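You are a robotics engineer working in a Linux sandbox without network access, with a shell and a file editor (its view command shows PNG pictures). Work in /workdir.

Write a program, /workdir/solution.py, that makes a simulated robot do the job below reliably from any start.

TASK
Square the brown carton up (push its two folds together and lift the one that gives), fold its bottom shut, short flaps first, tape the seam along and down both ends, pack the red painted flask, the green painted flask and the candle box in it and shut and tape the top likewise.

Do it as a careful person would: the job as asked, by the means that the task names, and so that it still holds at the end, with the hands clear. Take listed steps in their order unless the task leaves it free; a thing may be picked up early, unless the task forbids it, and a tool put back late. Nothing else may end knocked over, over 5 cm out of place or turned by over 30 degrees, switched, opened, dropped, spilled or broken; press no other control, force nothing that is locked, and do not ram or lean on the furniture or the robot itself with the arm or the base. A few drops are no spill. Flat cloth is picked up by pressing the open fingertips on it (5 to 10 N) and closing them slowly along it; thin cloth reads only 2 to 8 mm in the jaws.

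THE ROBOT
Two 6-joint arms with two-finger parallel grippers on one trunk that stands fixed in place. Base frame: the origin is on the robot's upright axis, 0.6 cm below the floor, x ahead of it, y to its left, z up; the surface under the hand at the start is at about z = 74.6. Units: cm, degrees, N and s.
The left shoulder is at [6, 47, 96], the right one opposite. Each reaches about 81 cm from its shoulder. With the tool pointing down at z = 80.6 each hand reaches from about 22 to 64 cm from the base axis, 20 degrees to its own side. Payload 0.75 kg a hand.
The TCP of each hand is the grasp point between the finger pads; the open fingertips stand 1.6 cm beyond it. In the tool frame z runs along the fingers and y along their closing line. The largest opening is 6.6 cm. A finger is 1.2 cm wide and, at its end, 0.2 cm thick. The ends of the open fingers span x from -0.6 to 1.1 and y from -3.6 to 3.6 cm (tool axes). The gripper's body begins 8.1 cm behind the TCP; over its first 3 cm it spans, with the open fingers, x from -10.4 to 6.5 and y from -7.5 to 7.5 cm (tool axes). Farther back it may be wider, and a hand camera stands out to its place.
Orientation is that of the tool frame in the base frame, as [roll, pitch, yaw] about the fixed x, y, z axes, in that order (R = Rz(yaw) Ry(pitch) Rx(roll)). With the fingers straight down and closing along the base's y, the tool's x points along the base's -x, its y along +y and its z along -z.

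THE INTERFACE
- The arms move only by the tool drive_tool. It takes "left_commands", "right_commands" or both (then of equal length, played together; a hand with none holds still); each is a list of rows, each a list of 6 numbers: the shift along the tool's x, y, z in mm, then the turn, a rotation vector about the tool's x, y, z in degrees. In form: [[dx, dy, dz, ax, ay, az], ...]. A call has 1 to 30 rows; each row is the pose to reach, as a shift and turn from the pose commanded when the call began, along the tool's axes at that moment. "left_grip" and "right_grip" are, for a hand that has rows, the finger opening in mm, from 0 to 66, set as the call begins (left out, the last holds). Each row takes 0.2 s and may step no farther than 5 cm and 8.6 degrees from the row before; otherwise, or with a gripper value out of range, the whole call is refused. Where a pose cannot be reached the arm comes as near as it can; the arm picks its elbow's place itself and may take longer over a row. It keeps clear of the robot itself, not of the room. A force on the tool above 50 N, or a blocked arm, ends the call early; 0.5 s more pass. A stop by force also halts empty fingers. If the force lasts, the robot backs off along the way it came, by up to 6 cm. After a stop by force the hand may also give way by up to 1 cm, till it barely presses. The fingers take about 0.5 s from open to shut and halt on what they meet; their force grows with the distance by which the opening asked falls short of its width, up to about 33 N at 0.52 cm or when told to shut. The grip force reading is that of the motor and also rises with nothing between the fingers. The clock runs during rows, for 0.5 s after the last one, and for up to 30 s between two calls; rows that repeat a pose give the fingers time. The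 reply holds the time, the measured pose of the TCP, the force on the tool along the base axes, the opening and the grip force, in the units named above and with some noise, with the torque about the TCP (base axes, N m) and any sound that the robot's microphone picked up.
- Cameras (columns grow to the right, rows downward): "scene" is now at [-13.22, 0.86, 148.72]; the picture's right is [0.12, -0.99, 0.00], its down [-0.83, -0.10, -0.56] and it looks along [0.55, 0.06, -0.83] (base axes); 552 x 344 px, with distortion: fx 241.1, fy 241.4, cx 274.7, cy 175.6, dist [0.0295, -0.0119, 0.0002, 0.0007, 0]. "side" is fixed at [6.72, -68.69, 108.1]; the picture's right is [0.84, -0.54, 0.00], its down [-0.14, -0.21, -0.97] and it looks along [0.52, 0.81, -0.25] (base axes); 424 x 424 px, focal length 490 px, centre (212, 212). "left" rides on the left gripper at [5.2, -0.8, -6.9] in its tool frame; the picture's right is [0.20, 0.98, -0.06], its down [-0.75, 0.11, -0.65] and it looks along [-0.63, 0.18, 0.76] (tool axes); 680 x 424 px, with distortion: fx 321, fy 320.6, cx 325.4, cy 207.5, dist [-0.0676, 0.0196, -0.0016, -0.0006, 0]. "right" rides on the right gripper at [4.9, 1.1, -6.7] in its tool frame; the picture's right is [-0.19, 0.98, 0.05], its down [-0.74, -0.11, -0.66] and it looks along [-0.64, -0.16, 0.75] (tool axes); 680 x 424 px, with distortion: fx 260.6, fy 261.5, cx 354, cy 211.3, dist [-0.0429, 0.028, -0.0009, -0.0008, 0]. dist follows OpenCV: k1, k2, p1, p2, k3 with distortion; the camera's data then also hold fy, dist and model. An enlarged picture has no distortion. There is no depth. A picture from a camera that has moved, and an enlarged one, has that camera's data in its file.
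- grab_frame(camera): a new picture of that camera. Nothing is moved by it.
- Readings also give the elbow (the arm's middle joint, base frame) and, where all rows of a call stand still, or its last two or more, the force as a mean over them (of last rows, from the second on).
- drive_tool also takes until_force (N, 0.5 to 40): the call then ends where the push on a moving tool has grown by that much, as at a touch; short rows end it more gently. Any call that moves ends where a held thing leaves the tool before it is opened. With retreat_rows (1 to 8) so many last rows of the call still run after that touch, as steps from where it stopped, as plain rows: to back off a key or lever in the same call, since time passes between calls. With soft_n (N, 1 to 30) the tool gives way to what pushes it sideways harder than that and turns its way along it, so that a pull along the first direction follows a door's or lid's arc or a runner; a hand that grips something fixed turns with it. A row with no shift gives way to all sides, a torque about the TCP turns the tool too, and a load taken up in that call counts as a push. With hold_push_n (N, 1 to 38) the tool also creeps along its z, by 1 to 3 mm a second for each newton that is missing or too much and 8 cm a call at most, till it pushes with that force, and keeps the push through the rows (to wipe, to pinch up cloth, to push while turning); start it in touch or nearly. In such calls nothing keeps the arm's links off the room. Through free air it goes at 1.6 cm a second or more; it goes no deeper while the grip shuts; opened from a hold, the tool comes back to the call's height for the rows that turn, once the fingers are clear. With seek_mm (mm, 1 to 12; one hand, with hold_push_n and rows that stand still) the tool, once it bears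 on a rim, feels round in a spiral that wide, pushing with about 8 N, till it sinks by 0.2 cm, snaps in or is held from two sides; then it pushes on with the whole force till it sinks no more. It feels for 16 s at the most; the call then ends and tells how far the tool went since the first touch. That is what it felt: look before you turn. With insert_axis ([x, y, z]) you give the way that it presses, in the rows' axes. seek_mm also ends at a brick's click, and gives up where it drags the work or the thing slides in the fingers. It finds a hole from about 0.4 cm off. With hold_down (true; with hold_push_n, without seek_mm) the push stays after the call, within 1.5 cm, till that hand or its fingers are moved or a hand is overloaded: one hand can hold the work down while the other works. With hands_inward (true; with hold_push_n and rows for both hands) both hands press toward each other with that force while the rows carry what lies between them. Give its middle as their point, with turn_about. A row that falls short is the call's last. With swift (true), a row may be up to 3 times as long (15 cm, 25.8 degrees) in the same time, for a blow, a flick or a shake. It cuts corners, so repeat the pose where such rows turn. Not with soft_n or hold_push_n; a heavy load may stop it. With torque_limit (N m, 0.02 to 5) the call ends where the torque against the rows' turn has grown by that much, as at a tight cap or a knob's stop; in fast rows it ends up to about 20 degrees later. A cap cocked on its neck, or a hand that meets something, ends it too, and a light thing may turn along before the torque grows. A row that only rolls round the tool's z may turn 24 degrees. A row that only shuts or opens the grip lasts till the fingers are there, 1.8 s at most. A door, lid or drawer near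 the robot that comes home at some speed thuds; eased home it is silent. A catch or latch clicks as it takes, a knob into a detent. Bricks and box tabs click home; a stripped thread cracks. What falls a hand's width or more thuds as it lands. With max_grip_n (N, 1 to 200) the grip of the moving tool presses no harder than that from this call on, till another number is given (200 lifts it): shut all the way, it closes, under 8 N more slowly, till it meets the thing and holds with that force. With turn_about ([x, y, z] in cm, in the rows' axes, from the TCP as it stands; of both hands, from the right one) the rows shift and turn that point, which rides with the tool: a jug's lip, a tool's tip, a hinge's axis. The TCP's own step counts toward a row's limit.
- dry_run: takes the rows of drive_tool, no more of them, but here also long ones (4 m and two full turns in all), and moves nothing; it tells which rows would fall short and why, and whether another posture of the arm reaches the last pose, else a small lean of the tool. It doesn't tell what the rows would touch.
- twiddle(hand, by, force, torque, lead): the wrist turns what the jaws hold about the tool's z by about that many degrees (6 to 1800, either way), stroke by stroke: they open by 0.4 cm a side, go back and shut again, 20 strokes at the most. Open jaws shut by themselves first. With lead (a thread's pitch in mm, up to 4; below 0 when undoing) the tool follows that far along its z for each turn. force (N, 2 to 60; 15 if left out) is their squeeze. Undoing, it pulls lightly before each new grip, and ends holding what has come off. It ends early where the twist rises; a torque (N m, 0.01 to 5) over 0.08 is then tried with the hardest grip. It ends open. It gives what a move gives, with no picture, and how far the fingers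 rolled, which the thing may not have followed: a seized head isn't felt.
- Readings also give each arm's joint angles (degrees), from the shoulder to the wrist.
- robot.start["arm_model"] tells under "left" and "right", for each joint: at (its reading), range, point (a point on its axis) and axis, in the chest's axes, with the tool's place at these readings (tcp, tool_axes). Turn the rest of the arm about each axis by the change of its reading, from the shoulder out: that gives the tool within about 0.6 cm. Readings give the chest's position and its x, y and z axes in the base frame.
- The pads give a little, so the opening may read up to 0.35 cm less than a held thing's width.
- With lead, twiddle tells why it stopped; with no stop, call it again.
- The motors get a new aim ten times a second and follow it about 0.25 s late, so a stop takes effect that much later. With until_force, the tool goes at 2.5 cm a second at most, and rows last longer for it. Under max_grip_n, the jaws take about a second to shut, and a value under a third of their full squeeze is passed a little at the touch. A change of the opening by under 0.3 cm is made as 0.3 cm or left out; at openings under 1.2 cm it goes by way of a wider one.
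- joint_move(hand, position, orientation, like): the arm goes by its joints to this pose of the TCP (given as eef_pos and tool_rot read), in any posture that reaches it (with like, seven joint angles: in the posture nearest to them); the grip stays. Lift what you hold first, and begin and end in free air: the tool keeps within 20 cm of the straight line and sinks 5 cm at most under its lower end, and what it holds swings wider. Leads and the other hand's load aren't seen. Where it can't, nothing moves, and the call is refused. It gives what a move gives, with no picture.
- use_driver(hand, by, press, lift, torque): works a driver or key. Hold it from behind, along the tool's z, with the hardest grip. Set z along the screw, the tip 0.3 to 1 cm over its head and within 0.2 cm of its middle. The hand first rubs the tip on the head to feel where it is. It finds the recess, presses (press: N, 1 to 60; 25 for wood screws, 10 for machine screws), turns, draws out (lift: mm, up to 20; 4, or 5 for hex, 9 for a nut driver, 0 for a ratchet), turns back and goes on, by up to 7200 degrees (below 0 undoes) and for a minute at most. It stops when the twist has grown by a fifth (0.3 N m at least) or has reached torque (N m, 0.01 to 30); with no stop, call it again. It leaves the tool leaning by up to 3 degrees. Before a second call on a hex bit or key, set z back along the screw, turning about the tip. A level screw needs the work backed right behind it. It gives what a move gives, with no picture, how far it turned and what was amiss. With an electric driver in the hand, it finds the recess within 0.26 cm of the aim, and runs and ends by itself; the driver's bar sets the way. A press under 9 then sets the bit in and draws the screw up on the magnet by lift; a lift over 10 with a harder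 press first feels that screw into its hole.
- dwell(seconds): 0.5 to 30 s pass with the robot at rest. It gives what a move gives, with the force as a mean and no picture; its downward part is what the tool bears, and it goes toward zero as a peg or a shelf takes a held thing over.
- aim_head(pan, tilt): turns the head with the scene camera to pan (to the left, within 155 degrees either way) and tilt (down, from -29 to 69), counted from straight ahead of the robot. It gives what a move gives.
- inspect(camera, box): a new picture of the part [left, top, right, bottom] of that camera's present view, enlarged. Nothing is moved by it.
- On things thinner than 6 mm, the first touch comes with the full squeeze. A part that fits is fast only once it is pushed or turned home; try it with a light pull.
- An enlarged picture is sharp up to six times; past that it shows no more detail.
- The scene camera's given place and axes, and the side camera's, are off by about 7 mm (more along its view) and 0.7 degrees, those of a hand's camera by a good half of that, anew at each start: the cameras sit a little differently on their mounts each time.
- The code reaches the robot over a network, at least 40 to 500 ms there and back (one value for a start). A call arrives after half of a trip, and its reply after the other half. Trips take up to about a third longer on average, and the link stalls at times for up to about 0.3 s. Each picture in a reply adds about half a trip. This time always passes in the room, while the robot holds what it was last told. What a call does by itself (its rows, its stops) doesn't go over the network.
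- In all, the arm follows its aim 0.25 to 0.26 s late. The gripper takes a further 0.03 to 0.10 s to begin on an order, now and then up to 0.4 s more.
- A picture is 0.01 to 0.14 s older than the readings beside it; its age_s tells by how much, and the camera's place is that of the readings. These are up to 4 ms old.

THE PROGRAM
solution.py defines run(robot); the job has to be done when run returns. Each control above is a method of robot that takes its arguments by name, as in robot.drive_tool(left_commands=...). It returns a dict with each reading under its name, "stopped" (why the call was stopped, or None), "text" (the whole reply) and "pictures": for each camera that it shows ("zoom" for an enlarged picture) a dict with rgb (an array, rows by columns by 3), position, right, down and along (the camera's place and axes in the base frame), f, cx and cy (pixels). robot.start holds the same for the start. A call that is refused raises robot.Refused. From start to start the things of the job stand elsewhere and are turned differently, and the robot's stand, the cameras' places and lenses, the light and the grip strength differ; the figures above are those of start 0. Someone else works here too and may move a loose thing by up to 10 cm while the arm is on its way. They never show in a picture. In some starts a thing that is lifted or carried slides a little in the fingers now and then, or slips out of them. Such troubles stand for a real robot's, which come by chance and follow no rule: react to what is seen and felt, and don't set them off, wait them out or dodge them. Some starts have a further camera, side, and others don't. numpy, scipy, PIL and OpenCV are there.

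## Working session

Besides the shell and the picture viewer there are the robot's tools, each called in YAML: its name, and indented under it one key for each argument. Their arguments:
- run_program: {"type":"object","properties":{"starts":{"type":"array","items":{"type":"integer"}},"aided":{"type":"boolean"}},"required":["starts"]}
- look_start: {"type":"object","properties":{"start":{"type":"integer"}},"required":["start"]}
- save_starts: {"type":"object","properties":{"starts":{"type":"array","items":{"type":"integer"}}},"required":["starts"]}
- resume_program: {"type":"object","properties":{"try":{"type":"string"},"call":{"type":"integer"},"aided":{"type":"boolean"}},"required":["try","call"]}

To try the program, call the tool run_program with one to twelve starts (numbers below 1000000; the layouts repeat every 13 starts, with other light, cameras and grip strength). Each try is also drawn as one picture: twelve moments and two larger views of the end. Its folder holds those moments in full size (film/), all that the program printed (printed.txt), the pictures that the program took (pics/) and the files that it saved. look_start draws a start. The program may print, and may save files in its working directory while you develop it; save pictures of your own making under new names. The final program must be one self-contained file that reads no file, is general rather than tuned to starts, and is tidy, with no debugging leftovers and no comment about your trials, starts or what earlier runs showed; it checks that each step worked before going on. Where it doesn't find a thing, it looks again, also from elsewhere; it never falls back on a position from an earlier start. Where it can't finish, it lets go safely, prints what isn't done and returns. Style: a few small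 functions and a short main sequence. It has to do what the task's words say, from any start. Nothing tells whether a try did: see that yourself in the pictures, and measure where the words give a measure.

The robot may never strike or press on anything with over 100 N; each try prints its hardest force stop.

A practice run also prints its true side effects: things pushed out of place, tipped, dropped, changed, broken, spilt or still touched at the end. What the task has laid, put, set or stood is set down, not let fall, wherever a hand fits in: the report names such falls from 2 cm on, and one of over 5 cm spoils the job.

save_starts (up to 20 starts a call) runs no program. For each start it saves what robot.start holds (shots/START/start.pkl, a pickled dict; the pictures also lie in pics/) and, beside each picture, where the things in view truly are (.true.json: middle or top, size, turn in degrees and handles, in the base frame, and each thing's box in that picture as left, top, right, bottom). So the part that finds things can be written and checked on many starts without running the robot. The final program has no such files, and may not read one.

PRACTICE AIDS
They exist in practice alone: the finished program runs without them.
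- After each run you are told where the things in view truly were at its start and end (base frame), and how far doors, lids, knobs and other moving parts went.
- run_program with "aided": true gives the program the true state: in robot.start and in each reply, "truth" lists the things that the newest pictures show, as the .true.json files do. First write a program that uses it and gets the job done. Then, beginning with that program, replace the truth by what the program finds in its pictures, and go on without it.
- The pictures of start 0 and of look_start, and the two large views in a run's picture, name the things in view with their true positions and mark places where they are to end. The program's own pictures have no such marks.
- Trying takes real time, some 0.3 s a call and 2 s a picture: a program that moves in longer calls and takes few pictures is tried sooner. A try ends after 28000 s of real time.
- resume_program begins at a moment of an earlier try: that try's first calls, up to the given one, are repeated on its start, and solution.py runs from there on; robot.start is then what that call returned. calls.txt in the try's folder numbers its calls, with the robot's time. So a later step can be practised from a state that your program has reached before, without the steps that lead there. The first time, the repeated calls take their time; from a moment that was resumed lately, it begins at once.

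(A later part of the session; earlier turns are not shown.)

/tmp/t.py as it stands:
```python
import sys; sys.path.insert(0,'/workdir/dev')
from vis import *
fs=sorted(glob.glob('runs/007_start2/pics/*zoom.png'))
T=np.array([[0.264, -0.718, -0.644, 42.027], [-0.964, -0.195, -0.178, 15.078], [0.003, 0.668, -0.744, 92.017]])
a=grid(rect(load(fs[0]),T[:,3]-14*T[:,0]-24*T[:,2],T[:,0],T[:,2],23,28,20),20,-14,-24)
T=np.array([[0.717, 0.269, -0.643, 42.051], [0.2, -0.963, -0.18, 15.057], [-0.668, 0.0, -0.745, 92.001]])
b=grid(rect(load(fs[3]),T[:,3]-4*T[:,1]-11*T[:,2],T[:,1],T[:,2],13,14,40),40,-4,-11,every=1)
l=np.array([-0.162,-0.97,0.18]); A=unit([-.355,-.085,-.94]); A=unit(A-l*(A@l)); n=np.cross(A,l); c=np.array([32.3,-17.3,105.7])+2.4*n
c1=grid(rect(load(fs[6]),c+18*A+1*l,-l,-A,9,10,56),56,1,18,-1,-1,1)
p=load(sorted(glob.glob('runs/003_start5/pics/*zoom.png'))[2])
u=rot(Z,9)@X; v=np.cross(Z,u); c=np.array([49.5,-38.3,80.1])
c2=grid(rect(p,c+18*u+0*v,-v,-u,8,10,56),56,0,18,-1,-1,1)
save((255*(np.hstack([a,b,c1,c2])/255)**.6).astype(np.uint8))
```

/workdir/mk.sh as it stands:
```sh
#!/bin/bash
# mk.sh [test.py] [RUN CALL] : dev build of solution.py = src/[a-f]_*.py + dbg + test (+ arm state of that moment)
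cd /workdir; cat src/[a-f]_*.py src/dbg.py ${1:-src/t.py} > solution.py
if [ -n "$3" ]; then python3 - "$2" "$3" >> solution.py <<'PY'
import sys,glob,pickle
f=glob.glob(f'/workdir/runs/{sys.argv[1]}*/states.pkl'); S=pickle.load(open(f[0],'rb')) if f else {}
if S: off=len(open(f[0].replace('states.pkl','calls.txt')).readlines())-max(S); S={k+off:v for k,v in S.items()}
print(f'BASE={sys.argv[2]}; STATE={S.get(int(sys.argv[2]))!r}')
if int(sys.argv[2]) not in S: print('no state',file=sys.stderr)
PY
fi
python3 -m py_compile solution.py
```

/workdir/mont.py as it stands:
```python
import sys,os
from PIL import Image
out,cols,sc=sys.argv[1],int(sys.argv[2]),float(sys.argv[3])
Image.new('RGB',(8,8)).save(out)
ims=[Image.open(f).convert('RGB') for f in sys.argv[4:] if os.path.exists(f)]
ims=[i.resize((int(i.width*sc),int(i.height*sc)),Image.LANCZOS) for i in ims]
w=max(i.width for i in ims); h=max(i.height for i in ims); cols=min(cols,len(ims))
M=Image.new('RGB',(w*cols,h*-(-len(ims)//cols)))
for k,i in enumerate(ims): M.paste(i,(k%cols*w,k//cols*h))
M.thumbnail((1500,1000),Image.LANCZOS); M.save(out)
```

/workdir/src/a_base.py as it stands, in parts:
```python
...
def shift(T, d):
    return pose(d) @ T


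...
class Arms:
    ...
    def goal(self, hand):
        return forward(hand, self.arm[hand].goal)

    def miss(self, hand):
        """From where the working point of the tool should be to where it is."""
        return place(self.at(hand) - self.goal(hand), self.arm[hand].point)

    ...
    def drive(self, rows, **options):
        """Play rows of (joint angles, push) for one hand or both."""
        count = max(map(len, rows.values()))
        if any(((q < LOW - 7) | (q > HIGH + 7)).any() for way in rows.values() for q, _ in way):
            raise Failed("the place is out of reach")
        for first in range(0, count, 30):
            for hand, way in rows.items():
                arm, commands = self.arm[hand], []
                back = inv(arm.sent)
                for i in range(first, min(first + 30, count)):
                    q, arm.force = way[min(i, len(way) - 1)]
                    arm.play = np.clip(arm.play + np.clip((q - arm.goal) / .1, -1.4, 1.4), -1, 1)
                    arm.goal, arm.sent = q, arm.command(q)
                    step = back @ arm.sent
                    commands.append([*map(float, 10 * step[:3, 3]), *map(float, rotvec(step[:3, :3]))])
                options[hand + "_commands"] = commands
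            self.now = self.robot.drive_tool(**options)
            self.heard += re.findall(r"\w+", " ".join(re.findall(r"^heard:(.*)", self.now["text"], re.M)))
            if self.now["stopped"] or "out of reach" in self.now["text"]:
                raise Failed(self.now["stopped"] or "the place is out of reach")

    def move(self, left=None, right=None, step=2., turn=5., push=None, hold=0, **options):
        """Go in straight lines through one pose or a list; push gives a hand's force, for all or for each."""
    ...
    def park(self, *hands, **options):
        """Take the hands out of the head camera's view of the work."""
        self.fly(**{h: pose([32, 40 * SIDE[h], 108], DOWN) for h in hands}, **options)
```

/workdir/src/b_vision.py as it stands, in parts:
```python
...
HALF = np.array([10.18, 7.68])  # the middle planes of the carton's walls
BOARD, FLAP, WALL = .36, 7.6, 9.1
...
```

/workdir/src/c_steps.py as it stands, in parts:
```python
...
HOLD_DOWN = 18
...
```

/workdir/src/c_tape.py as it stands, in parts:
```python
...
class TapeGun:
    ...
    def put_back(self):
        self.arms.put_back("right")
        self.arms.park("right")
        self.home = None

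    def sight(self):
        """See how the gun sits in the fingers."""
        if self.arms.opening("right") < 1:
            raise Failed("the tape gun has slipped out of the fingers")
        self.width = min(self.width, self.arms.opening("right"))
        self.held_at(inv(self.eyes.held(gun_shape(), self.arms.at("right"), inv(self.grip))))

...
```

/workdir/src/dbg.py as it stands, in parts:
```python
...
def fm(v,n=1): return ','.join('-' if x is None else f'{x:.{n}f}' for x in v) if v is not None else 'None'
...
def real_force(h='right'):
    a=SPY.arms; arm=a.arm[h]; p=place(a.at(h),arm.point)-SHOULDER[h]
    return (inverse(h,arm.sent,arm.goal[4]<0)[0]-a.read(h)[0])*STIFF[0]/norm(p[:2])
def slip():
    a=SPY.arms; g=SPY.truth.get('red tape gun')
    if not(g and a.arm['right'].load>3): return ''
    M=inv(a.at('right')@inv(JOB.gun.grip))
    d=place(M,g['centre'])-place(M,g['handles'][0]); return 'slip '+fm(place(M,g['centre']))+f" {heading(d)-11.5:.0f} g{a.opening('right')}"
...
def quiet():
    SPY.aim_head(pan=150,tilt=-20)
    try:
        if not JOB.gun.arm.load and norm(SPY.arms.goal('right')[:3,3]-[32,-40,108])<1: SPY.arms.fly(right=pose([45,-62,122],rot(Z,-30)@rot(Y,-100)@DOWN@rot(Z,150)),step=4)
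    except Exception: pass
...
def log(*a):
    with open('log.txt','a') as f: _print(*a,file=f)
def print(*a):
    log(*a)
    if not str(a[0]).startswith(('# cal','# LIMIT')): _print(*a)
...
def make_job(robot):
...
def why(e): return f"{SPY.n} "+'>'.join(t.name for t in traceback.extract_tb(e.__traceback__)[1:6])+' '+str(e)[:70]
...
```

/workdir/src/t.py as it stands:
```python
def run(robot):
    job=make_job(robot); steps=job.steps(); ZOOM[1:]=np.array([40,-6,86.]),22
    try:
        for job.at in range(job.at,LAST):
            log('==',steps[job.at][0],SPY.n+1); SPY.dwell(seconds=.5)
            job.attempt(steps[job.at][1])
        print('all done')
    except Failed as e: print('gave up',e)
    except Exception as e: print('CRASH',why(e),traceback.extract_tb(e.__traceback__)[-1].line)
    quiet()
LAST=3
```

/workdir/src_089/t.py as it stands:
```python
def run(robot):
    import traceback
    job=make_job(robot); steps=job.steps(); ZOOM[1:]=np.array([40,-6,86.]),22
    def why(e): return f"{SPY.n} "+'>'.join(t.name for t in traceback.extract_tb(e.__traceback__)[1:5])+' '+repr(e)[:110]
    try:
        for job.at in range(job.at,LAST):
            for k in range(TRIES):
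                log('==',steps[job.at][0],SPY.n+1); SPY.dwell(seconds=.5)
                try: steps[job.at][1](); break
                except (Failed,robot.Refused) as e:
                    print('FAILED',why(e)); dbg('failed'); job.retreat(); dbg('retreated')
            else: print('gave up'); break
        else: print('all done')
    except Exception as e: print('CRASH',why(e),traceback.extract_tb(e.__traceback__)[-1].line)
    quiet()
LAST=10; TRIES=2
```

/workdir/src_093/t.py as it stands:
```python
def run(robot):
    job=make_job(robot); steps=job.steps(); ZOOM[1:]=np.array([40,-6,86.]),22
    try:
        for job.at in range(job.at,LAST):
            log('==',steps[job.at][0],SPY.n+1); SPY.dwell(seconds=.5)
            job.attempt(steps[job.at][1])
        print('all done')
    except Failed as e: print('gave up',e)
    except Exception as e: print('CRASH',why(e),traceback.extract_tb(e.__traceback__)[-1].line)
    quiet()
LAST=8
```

resume_program:
  try: "096_start106"
  call: 222
  aided: true

```text
start 106: the program ran to its end; ended at 477 s after 12 calls; force stops 0; side effects: carton back bottom is still touched; carton front bottom is still touched; tape gun is still touched; picture: runs/098_start106/film.png
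truly, at the start (base frame, cm): brown carton middle [45.2, -2.2, 75.1], turned -90.0 degrees; red painted flask middle [49.3, 22.9, 77.1], turned 73.0 degrees; brown carton inside top [41.2, -2.1, 82.8], turned -90.0 degrees; green painted flask middle [41.1, 27.8, 77.1], turned -84.0 degrees; candle box middle [57.5, 23.0, 77.0], turned -122.0 degrees; brown carton back bottom flap middle [36.7, -17.1, 76.0], turned to 0.0 degrees (shut 90.0, open 0.0); brown carton front bottom flap middle [36.8, -2.1, 75.1], turned to 0.0 degrees (shut 90.0, open 0.0); brown carton left bottom flap middle [37.2, 0.4, 75.8], turned to 0.0 degrees (shut 90.0, open 0.0); brown carton back wall middle [45.1, -17.1, 76.0], turned to 178.0 degrees (shut 90.0, open 0.0); brown carton left wall middle [45.2, 0.4, 75.8], turned to 2.0 degrees (shut 90.0, open 0.0); brown carton back top flap middle [53.5, -17.2, 76.0], turned to 0.0 degrees (shut 90.0, open 0.0); brown carton left top flap middle [53.2, 0.3, 75.8], turned to 0.0 degrees (shut 90.0, open 0.0); brown carton front top flap middle [53.6, -2.2, 75.1], turned to 0.0 degrees (shut 90.0, open 0.0); order tray middle [49.0, 24.3, 75.8], turned -99.0 degrees; red tape gun middle [47.0, -41.7, 77.8], turned -9.0 degrees
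truly, at the end (base frame, cm): brown carton middle [45.3, 1.5, 87.1], turned 144.0 degrees; red painted flask middle [49.3, 22.9, 77.1], turned 73.0 degrees; brown carton inside top [40.8, -4.7, 91.0], turned 144.0 degrees; green painted flask middle [41.1, 27.8, 77.1], turned -84.0 degrees; candle box middle [57.5, 23.0, 77.0], turned -122.0 degrees; brown carton right bottom flap middle [35.3, -1.0, 91.2], turned to 90.0 degrees (shut 90.0, open 0.0); red tape gun middle [57.0, -18.7, 104.1], turned 43.0 degrees; brown carton right wall middle [32.3, 1.4, 87.1], turned to 87.7 degrees (shut 90.0, open 0.0); brown carton back bottom flap middle [38.1, -7.6, 91.6], turned to 90.3 degrees (shut 90.0, open 0.0); brown carton front bottom flap middle [43.1, -1.6, 91.6], turned to 90.3 degrees (shut 90.0, open 0.0); brown carton back wall middle [35.9, -10.7, 87.1], turned to 92.2 degrees (shut 90.0, open 0.0); brown carton left bottom flap middle [45.9, -8.2, 91.2], turned to 90.0 degrees (shut 90.0, open 0.0); brown carton right top flap middle [32.3, 1.4, 79.1], turned to 0.0 degrees (shut 90.0, open 0.0); brown carton back top flap middle [36.0, -10.6, 78.7], turned to 1.5 degrees (shut 90.0, open 0.0); brown carton left wall middle [48.9, -10.5, 87.1], turned to 87.7 degrees (shut 90.0, open 0.0); brown carton left top flap middle [48.9, -10.5, 79.1], turned to -0.0 degrees (shut 90.0, open 0.0)
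truly, parts that move: brown carton back bottom flap turns from 90 (shut) to 0 (open) degrees: 0 at the start, 0 to 90.3 on the way, 90.3 at the end; brown carton front bottom flap turns from 90 (shut) to 0 (open) degrees: 0 at the start, 0 to 90.3 on the way, 90.3 at the end; brown carton left bottom flap turns from 90 (shut) to 0 (open) degrees: 0 at the start, 0 to 90 on the way, 90 at the end; brown carton back wall turns from 90 (shut) to 0 (open) degrees: 178 at the start, 92.2 to 178 on the way, 92.2 at the end; brown carton left wall turns from 90 (shut) to 0 (open) degrees: 2 at the start, 2 to 87.8 on the way, 87.7 at the end; brown carton back top flap turns from 90 (shut) to 0 (open) degrees: 0 at the start, 0 to 1.6 on the way, 1.5 at the end; brown carton left top flap turns from 90 (shut) to 0 (open) degrees: 0 at the start, 0 to 0 on the way, -0 at the end; brown carton front top flap turns from 90 (shut) to 0 (open) degrees: 0 at the start, 0 to 0 on the way, 0 at the end
  TXT 233 right hand out of reach, : row 5 (row 5: joint 6 at its end (1 is at the shoulder); short by 0.1 cm and 3.0 degrees)
CRASH 233 move>drive>drive the place is out of reach
```

```bash
cd /workdir && grep -v "^yaw" runs/098_start106/log.txt | sed -E 's/([ ,-])0\./\1./g' | cut -c1-90
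```

```text
20 0 -3.8 miss 1.4,-.4,.3 F 3.5  -0 g2.18 
20 .7 -3.8 miss 1.4,-.4,.2 F 3.7 2 1 g2.23 
20 .7 -.6 miss 1.8,-.5,.2 F 2.8 3 3 g2.23 
# LIMIT right 30,10,93,10,17,177 jump 353 move self.drive({h: way + way[-1:] * hold for h,
  TXT 233 right hand out of reach, : row 5 (row 5: joint 6 at its end (1 is at the shoulde
CRASH 233 move>drive>drive the place is out of reach
```

```bash
cd /workdir; cat > src/t3.py <<'E'
def run(robot):
    job=make_job(robot); arms,g,box=job.arms,job.gun,job.box; R=box[:3,:3]; wall=HALF[0]+BOARD/2
    def say(t): log(t,f'miss {fm(R.T@arms.miss("right"))} F {real_force():.1f} {slip()[-8:]}',SPY.snd); SPY.snd=''
    def at(s,z,lean): return g.at(box,s-wall-1.2,z,lean)
    try:
        f=5.1*R[:,0]; push={"right":f,"left":-.6*f-HOLD_DOWN*Z}; free={"left":-HOLD_DOWN*Z}
        for lean,step in (-8,.4),(-8,1.5),(-25,.4),(-25,1.5):
            for z in -3.6,-2.1,-.7:
                arms.move(right=at(-.7,z,lean),step=.7,turn=2.)
                arms.move(arms.goal('left'),at(.8,z,lean),push=push,step=step); say(f'{lean} {step} {z}')
                arms.move(arms.goal('left'),at(-.7,z,lean),push=free,step=.7)
            g.sight()
        g.put_back(); arms.move(left=shift(arms.goal('left'),10*Z)); arms.park('left')
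    except Exception as e: print('CRASH',why(e))
    quiet()
E
./mk.sh src/t3.py 096_start106 222
```

```text
(no output)
```

resume_program:
  try: "096_start106"
  call: 222
  aided: true

```text
start 106: the program ran to its end; ended at 551 s after 55 calls; force stops 0; side effects: none; picture: runs/099_start106/film.png
truly, at the start (base frame, cm): brown carton middle [45.2, -2.2, 75.1], turned -90.0 degrees; red painted flask middle [49.3, 22.9, 77.1], turned 73.0 degrees; brown carton inside top [41.2, -2.1, 82.8], turned -90.0 degrees; green painted flask middle [41.1, 27.8, 77.1], turned -84.0 degrees; candle box middle [57.5, 23.0, 77.0], turned -122.0 degrees; brown carton back bottom flap middle [36.7, -17.1, 76.0], turned to 0.0 degrees (shut 90.0, open 0.0); brown carton front bottom flap middle [36.8, -2.1, 75.1], turned to 0.0 degrees (shut 90.0, open 0.0); brown carton left bottom flap middle [37.2, 0.4, 75.8], turned to 0.0 degrees (shut 90.0, open 0.0); brown carton back wall middle [45.1, -17.1, 76.0], turned to 178.0 degrees (shut 90.0, open 0.0); brown carton left wall middle [45.2, 0.4, 75.8], turned to 2.0 degrees (shut 90.0, open 0.0); brown carton back top flap middle [53.5, -17.2, 76.0], turned to 0.0 degrees (shut 90.0, open 0.0); brown carton left top flap middle [53.2, 0.3, 75.8], turned to 0.0 degrees (shut 90.0, open 0.0); brown carton front top flap middle [53.6, -2.2, 75.1], turned to 0.0 degrees (shut 90.0, open 0.0); order tray middle [49.0, 24.3, 75.8], turned -99.0 degrees; red tape gun middle [47.0, -41.7, 77.8], turned -9.0 degrees
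truly, at the end (base frame, cm): brown carton middle [45.4, 1.6, 87.1], turned 144.0 degrees; red painted flask middle [49.3, 22.9, 77.1], turned 73.0 degrees; brown carton inside top [40.8, -4.6, 91.0], turned 144.0 degrees; green painted flask middle [41.1, 27.8, 77.1], turned -84.0 degrees; candle box middle [57.5, 23.0, 77.0], turned -122.0 degrees; order tray middle [49.0, 24.3, 75.8], turned -99.0 degrees; brown carton right wall middle [32.4, 1.6, 87.1], turned to 88.2 degrees (shut 90.0, open 0.0); brown carton right bottom flap middle [35.4, -0.8, 91.4], turned to 88.4 degrees (shut 90.0, open 0.0)
truly, parts that move: brown carton back bottom flap turns from 90 (shut) to 0 (open) degrees: 0 at the start, 0 to 90.3 on the way, 52.7 at the end; brown carton front bottom flap turns from 90 (shut) to 0 (open) degrees: 0 at the start, 0 to 90.3 on the way, 52.4 at the end; brown carton left bottom flap turns from 90 (shut) to 0 (open) degrees: 0 at the start, 0 to 90 on the way, 88.4 at the end; brown carton back wall turns from 90 (shut) to 0 (open) degrees: 178 at the start, 91.8 to 178 on the way, 91.8 at the end; brown carton left wall turns from 90 (shut) to 0 (open) degrees: 2 at the start, 2 to 88.2 on the way, 88.2 at the end; brown carton back top flap turns from 90 (shut) to 0 (open) degrees: 0 at the start, 0 to 1.6 on the way, 0.5 at the end; brown carton left top flap turns from 90 (shut) to 0 (open) degrees: 0 at the start, 0 to 0 on the way, -0 at the end; brown carton front top flap turns from 90 (shut) to 0 (open) degrees: 0 at the start, 0 to 0 on the way, 0 at the end
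```

```bash
cd /workdir && cat runs/099_start106/log.txt | sed -E 's/([ ,-])0\./\1./g' | cut -c1-70
```

```text
-8 .4 -3.6 miss .9,-.2,.3 F 5.2 0 5 g2.3 
-8 .4 -2.1 miss 1.0,-.1,.2 F 4.3  5 g2.33 
-8 .4 -.7 miss 1.0,-.1,.3 F 4.3  5 g2.33 
# gun -.7,-.0,.6,.0,8.7,-.1 1.00,.63 [235] 56.8,-15.1,104.0 95 () s1.0
-8 1.5 -3.6 miss 1.0,-.0,.1 F 4.4  5 g2.33 
-8 1.5 -2.1 miss 1.0,-.2,.2 F 4.4  5 g2.33 
-8 1.5 -.7 miss 1.0,-.2,.2 F 4.2  5 g2.33 
# gun -.5,-.0,.5,-.1,3.4,-.0 .83,.67 [245] 56.7,-15.6,104.2 115 () s0.
-25 .4 -3.6 miss 1.0,-.2,.2 F 4.3  6 g2.33  rip
-25 .4 -2.1 miss 1.0,-.0,.1 F 4.5  6 g2.33 
-25 .4 -.7 miss .9,-.1,.1 F 4.1  5 g2.33 
# gun -.1,-.0,.0,-.1,2.2,.0 1.00,.65 [255] 59.5,-17.9,102.1 138 () s1.
-25 1.5 -3.6 miss 1.1,-.1,.2 F 4.2  5 g2.35  rip snap
-25 1.5 -2.1 miss .9,-.1,.1 F 4.2  5 g2.35 
-25 1.5 -.7 miss 1.0,-.1,.1 F 4.2  6 g2.35 
# gun -.3,-.0,.1,-.1,3.6,-.0 .97,.58 [265] 59.3,-17.8,101.8 135 () s0.
```

```bash
cd /workdir; python3 - <<'E'
import cv2,numpy as np
ims=[cv2.imread(f) for f in('/workdir/runs/096_start106/d0222s.jpg','/workdir/runs/099_start106/d0235s.jpg','/workdir/runs/099_start106/d0265s.jpg')]
cv2.imwrite('/tmp/a.png',np.hstack([cv2.resize(i[20:220,230:430],None,fx=2.2,fy=2.2,interpolation=cv2.INTER_CUBIC) for i in ims]))
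E
```

```text
(no output)
```

View /tmp/a.png

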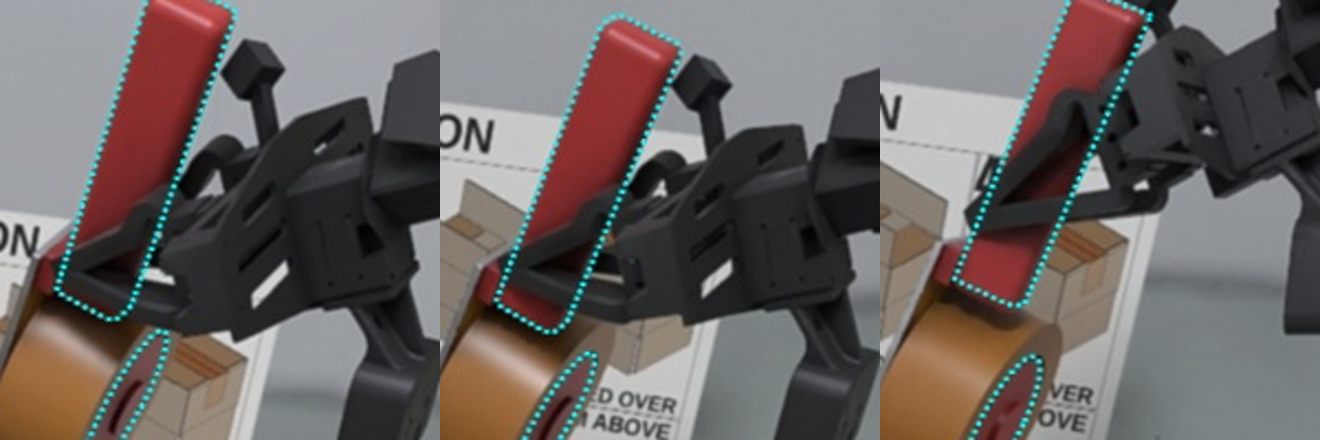

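```bash
cd /workdir; ls runs/095_start109/pics | grep png | sed 's/_zoom.png//; s/_right.png/r/' | tail -58 | head -34| tr '\n' ' '; echo; sed -n '78,87p;95,101p;134,140p' runs/095_start107/calls.txt | cut -d' ' -f1,2,4 | sed 's/drive_tool/d/' | tr '\n' '|'; p=runs/095_start107/pics; python3 mont.py /tmp/a.png 4 .5 $p/{084,102,119,136,147,164,180,199}_zoom.png
```

```text
275 282 300 321 322 323 325r 327 328 329 344 345 346 347 348 361 362 364r 366 367 368 369 370 371 373 392r 394 395 398r 400 401 402 403 405 
78 179.6 d|79 183.0 d|80 187.8 d|81 187.9 inspect|82 189.3 inspect|83 193.3 d|84 195.0 d|85 197.8 d|86 202.5 d|87 203.3 joint_move|95 221.6 inspect|96 223.0 inspect|97 227.0 d|98 228.7 d|99 231.4 d|100 237.4 d|101 238.2 joint_move|134 314.2 inspect|135 315.8 inspect|136 320.8 d|137 322.7 d|138 325.3 d|139 330.1 d|140 330.9 joint_move|
```

View /tmp/a.png

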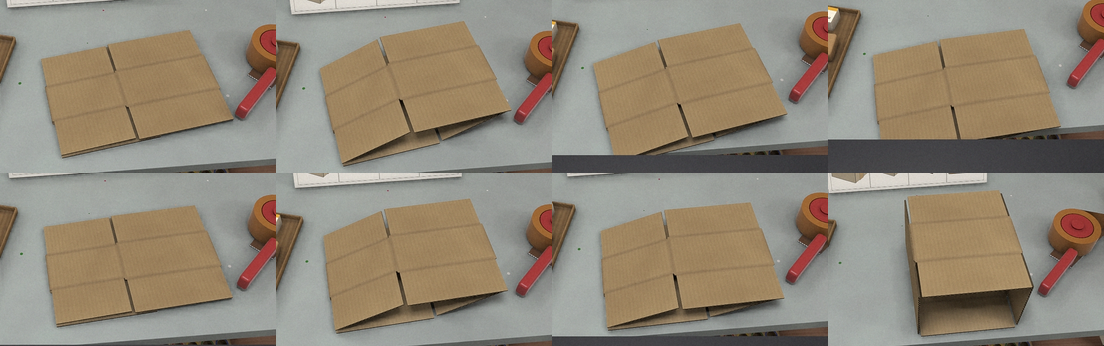

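```bash
cd /workdir && wc -l src/*.py && cat src/a_base.py
```

```text
  340 src/a_base.py
  315 src/b_vision.py
  111 src/c_square.py
  304 src/c_steps.py
  146 src/c_tape.py
  179 src/d_job.py
  158 src/dbg.py
   11 src/t.py
    9 src/t2.py
   15 src/t3.py
   13 src/t4.py
   11 src/t5.py
   11 src/t6.py
   12 src/t7.py
   16 src/t8.py
   11 src/t9.py
   15 src/t_all.py
   12 src/t_reach.py
   12 src/t_scan.py
   12 src/z_run.py
 1713 total
import re
from contextlib import suppress
from functools import partial
from itertools import cycle

import cv2
import numpy as np
from scipy.ndimage import gaussian_filter1d, map_coordinates
from scipy.optimize import least_squares
from scipy.spatial.transform import Rotation

# ---------------------------------------------------------------- geometry (cm, degrees, N)

X, Y, Z = np.eye(3)
NONE = np.zeros(3)
DOWN = np.diag([-1., 1, -1])
TIP = 1.6  # fingertips beyond the TCP
inv, norm = np.linalg.inv, np.linalg.norm


class Failed(Exception):
    """A step could not be done."""


def cosd(a):
    return np.cos(np.radians(a))


def sind(a):
    return np.sin(np.radians(a))


def wrap(a, period=360):
    return (a + period / 2) % period - period / 2


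def heading(v):
    return np.degrees(np.arctan2(v[1], v[0]))


def rot(axis, a):
    return cv2.Rodrigues(np.radians(a) / norm(axis) * np.asarray(axis, float))[0]


def rotvec(R):
    return Rotation.from_matrix(R).as_rotvec(degrees=True)


def turned(v):
    return cv2.Rodrigues(np.radians(np.asarray(v, float)))[0]


def pose(p=NONE, R=np.eye(3)):
    T = np.eye(4)
    T[:3, :3], T[:3, 3] = R, p
    return T


def place(T, points):
    return np.asarray(points, float) @ T[:3, :3].T + T[:3, 3]


def shift(T, d):
    return pose(d) @ T


def blend(A, B, k):
    return pose(A[:3, 3] + k * (B - A)[:3, 3], A[:3, :3] @ turned(k * rotvec(A[:3, :3].T @ B[:3, :3])))


def nudge(v):
    return pose(v[:3], turned(v[3:6]))


def is_near(A, B, cm, degrees):
    change = inv(A) @ B
    return np.hypot(norm(change[:3, 3]) / cm, norm(rotvec(change[:3, :3])) / degrees) < 1


def tips(frame, p, toward, tilt, roll=0):
    """TCP pose with the fingertips at p of a frame, pointing toward a heading, tilted from straight down."""
    return frame @ pose(p, rot(Z, toward) @ rot(Y, -tilt) @ DOWN @ rot(Z, roll)) @ pose(-TIP * Z)


# ---------------------------------------------------------------- the arms

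SIDE = {"left": 1, "right": -1}
SHOULDER = {hand: np.array([6, 47 * s, 96.]) for hand, s in SIDE.items()}
UPPER, FORE, PALM, KINK = 30.58, 30., 20., 11.25
LOW = np.array([-175, -104, 22, -175, -105, -175.])
HIGH = np.array([175, 70, 178, 175, 126, 175.])
PLAY = np.array([.12, .84, .52, .27, .27, .25])  # how far friction leaves each joint behind
SAG = np.array([0, .6, .45, .65, .4, 0])  # droop for 30 cm of lever
STIFF = np.array([130, 400, 400, 120, 120, 15.])  # N cm a degree


def chain(hand, q):
    """TCP pose for six joint angles, and a point and the axis of each joint."""
    s, S = SIDE[hand], SHOULDER[hand]
    A = rot(Z, -s * q[0])
    E = S + UPPER * (A @ rot(Y, q[1] + KINK))[:, 2]
    C = A @ rot(Y, q[1] + q[2])
    W = E + FORE * C[:, 2]
    D = C @ rot(Z, -s * q[3])
    G = D @ rot(Y, q[4]) @ rot(Z, -s * q[5])
    axes = [-s * Z, A[:, 1], A[:, 1], -s * C[:, 2], D[:, 1], -s * G[:, 2]]
    return pose(W + PALM * G[:, 2], G), np.array([S, S, E, W, W, W]), np.array(axes)


def forward(hand, q):
    return chain(hand, q)[0]


def inverse(hand, T, flip=False):
    """Joint angles for a TCP pose; flip takes the posture with the wrist bent the other way."""
    s = SIDE[hand]
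    w = T[:3, 3] - PALM * T[:3, 2] - SHOULDER[hand]
    d = min(norm(w), UPPER + FORE - .01)
    rise = np.degrees(np.arctan2(norm(w[:2]), w[2]) - np.arccos((UPPER**2 + d * d - FORE**2) / (2 * UPPER * d)))
    bend = 180 - np.degrees(np.arccos((UPPER**2 + FORE**2 - d * d) / (2 * UPPER * FORE)))
    M = (rot(Z, heading(w)) @ rot(Y, rise + bend)).T @ T[:3, :3]
    a, b, c = heading(M[:, 2]), np.degrees(np.arccos(np.clip(M[2, 2], -1, 1))), heading([-M[2, 0], M[2, 1]])
    if flip:
        a, b, c = wrap(a + 180), -b, wrap(c + 180)
    return np.array([-s * heading(w), rise - KINK, bend + KINK, -s * a, b, -s * c])


def reach(hand, q, aim, point=NONE, least=LOW[1:3]):
    """Joint angles that bring a point of the tool to an aim while the wrist joints stay as in q."""
    q = q.copy()
    for _ in range(8):
        T, points, axes = chain(hand, q)
        J = np.radians(np.cross(axes[:3], place(T, point) - points[:3])).T
        q[:3] += np.linalg.solve(J.T @ J + 1e-3 * np.eye(3), J.T @ (aim - place(T, point)))
        q[1:3] = np.maximum(q[1:3], least)
    return q


def leeway(hand, way, flip):
    """Degrees by which a row of poses keeps off the joint limits."""
    Q = np.array([inverse(hand, T, flip) for T in way])
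    if len(Q) > 1 and abs(np.diff(Q, axis=0)).max() > 150:
        return -99.
    return min((Q - LOW).min(), (HIGH - Q).min())


def best_leeway(hand, way):
    """Leeway in the better posture, also from the straight wrist."""
    return min(max(leeway(hand, way, False), leeway(hand, way, True)), *(inverse(hand, T)[4] - 5 for T in way))


class Arm:
    """What is known of one arm and what it was last told."""

    def __init__(self, hand):
        self.hand = hand
        self.zero = np.zeros(6)  # true minus read joint angles
        self.play = np.zeros(6)  # side of its friction band that each joint is on
        self.force = NONE  # push on the work
        self.goal = self.sent = None
        self.carry()

    def carry(self, home=None, load=0., middle=NONE, point=TIP * Z):
        """Note what is held: the TCP pose that sets it back, its weight, its middle and its working point."""
        self.home, self.load, self.middle, self.point = home, load, middle, point

    def command(self, q):
        """Pose to ask for so that the soft joints end up at q while they bear their loads."""
        q = q - self.zero
        T, points, axes = chain(self.hand, q)

        def torque(at, force):
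            return (np.cross(at - points, force) * axes).sum(1)

        mass = np.array([(T[:3, 3] + points[3]) / 2] * 3 + [T[:3, 3]] * 3)
        loads = torque(place(T, self.point), self.force) + torque(place(T, self.middle), self.load * Z)
        q = q + SAG * torque(mass, Z) / 30 + loads / STIFF + self.play * PLAY
        return forward(self.hand, q.clip(LOW + 1, HIGH - 1))


class Arms:
    """Moves the hands through true poses, making up for joint offsets, friction and give."""

    def __init__(self, robot):
        self.robot, self.heard = robot, []
        self.arm = {hand: Arm(hand) for hand in SIDE}
        self.now = robot.dwell(seconds=.5)
        for hand in SIDE:
            self.restart(hand)
            self.anchor(hand)

    def read(self, hand):
        return np.delete(self.now[hand + "_joint angles"], 2)

    def at(self, hand):
        return forward(hand, self.read(hand) + self.arm[hand].zero)

    def goal(self, hand):
        return forward(hand, self.arm[hand].goal)

    def miss(self, hand):
        """From where the working point of the tool should be to where it is."""
        return place(self.at(hand) - self.goal(hand), self.arm[hand].point)

    def expect(self, trouble, *hands):
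        """Hands that press on the work stay near their aim as long as the work is where it should be."""
        if any(norm(self.miss(hand)) > 1.5 for hand in hands):
            raise Failed(trouble)

    def opening(self, hand):
        return self.now[hand + "_grip_width"]

    def restart(self, hand):
        """Go on from where the hand has stopped."""
        arm = self.arm[hand]
        arm.force, arm.play = NONE, np.zeros(6)
        arm.goal, arm.sent = self.read(hand) + arm.zero, forward(hand, self.read(hand))

    def anchor(self, hand):
        """Give the present goal as an absolute pose, so that later rows count from a known one."""
        arm = self.arm[hand]
        T = arm.command(arm.goal)
        angles = Rotation.from_matrix(T[:3, :3]).as_euler("xyz", degrees=True)
        self.now = self.robot.joint_move(hand=hand, position=T[:3, 3].tolist(), orientation=angles.tolist(),
                                         like=np.insert(arm.goal - arm.zero, 2, 0).tolist())
        arm.sent = T

    def drive(self, rows, **options):
        """Play rows of (joint angles, push) for one hand or both."""
        count = max(map(len, rows.values()))
        if any(((q < LOW - 7) | (q > HIGH + 7)).any() for way in rows.values() for q, _ in way):
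            raise Failed("the place is out of reach")
        for first in range(0, count, 30):
            for hand, way in rows.items():
                arm, commands = self.arm[hand], []
                back = inv(arm.sent)
                for i in range(first, min(first + 30, count)):
                    q, arm.force = way[min(i, len(way) - 1)]
                    arm.play = np.clip(arm.play + np.clip((q - arm.goal) / .1, -1.4, 1.4), -1, 1)
                    arm.goal, arm.sent = q, arm.command(q)
                    step = back @ arm.sent
                    commands.append([*map(float, 10 * step[:3, 3]), *map(float, rotvec(step[:3, :3]))])
                options[hand + "_commands"] = commands
            self.now = self.robot.drive_tool(**options)
            self.heard += re.findall(r"\w+", " ".join(re.findall(r"^heard:(.*)", self.now["text"], re.M)))
            if self.now["stopped"] or "out of reach" in self.now["text"]:
                raise Failed(self.now["stopped"] or "the place is out of reach")

    def move(self, left=None, right=None, step=2., turn=5., push=None, hold=0, **options):
        """Go in straight lines through one pose or a list; push gives a hand's force, for all or for each."""
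        ways = {h: np.reshape(w, (-1, 4, 4)) for h, w in (("left", left), ("right", right)) if w is not None}
        forces = {h: np.reshape((push or {}).get(h, NONE), (-1, 3)) for h in ways}
        last = {h: (self.goal(h), self.arm[h].force) for h in ways}
        rows = {h: [] for h in ways}
        for i in range(max(map(len, ways.values()))):
            aims = {h: (ways[h][:i + 1][-1], forces[h][:i + 1][-1]) for h in ways}
            count = 1
            for h, (T, force) in aims.items():
                change = inv(last[h][0]) @ T
                length = norm(change[:3, 3]) + norm(force - last[h][1]) / 4
                count = max(count, int(np.ceil(max(length / step, norm(rotvec(change[:3, :3])) / turn))))
            for h, (T, force) in aims.items():
                for k in np.linspace(0, 1, count + 1)[1:]:
                    q = inverse(h, blend(last[h][0], T, k), self.arm[h].goal[4] < 0)
                    rows[h].append((q, last[h][1] + k * (force - last[h][1])))
            last = aims
        self.drive({h: way + way[-1:] * hold for h, way in rows.items()}, **options)

    def sweep(self, hand, T, flip, point, step):
        """Rows that take a point of the tool straight to its place in T while the wrist joints turn evenly."""
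        start, end = self.arm[hand].goal, inverse(hand, T, flip)
        a, b = place(self.goal(hand), point), place(T, point)
        count = int(max(norm(b - a) / step, abs(end - start).max() / (3 * step))) + 1
        least = np.min([[-20, LOW[2] + 6], start[1:3], end[1:3]], axis=0)
        while count < 200:
            way = [reach(hand, start + k * (end - start), a + k * (b - a), point, least)
                   for k in np.linspace(0, 1, count + 1)]
            turns = [forward(hand, q)[:3, :3] for q in way]
            if max(norm(rotvec(A.T @ B)) for A, B in zip(turns, turns[1:])) < 6.5:
                return [(q, NONE) for q in way[1:]]
            count += count // 4 + 1
        raise Failed("the place is out of reach")

    def fly(self, left=None, right=None, step=3., point=NONE, flip=None, **options):
        """Go through free air to the first of some poses, in the posture that suits them all."""
        rows = {}
        for hand, way in (("left", left), ("right", right)):
            if way is not None:
                way = np.reshape(way, (-1, 4, 4))
                better = leeway(hand, way, False) < min(15, leeway(hand, way, True) - 1)
                rows[hand] = self.sweep(hand, way[0], better if flip is None else flip, point, step)
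        self.drive(rows, **options)
        for hand in rows:
            if (abs(self.read(hand) + self.arm[hand].zero - self.arm[hand].goal) > [2, 4, 6, 20, 20, 20]).any():
                self.anchor(hand)

    def hover(self, hand, T, height=0., **options):
        """Go to where the hand gets to T by sinking, which works with a straight wrist too."""
        flip = abs(inverse(hand, T)[3]) > 90
        q = reach(hand, inverse(hand, T, flip), T[:3, 3] + height * Z)
        self.fly(**{hand: forward(hand, q)}, flip=flip, **options)

    def rise(self, hand, height, step=.7):
        """Go straight up or down with the wrist joints still."""
        way = self.goal(hand)[:3, 3] + np.linspace(NONE, height * Z, int(abs(height) / step) + 2)[1:]
        self.drive({hand: [(reach(hand, self.arm[hand].goal, p), NONE) for p in way]})

    def grip(self, hand, mm):
        self.drive({hand: [(self.arm[hand].goal, self.arm[hand].force)] * 4}, **{hand + "_grip": min(mm, 66)})

    def put_back(self, hand):
        """Set what the hand carries down where it came from."""
        arm = self.arm[hand]
        self.hover(hand, pose([41, 41 * SIDE[hand], 109], arm.home[:3, :3]), step=2.)
        self.hover(hand, arm.home, 4, step=2.)
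        self.rise(hand, -4, .6)
        arm.carry()
        self.rise(hand, 0)
        self.grip(hand, 10 * self.opening(hand) + 28)
        self.rise(hand, 10, 2.)

    def ease_off(self, hand):
        """Stop pushing and let go of anything that isn't carried."""
        if self.opening(hand) < 1:
            self.arm[hand].carry()
        self.restart(hand)
        self.anchor(hand)
        if not self.arm[hand].load and self.opening(hand) > .12:
            self.grip(hand, 10 * self.opening(hand) + 20)

    def back_off(self, hand):
        """Draw the hand back and up, as far as it reaches well."""
        T = self.goal(hand)
        way = [shift(T, d * (Z - T[:3, 2]) / norm(Z - T[:3, 2])) for d in range(2, 16, 2)]
        self.move(**{hand: [T] + [T for T in way if inverse(hand, T)[2] > 50]}, step=1.)

    def park(self, *hands, **options):
        """Take the hands out of the head camera's view of the work."""
        self.fly(**{h: pose([32, 40 * SIDE[h], 108], DOWN) for h in hands}, **options)
```

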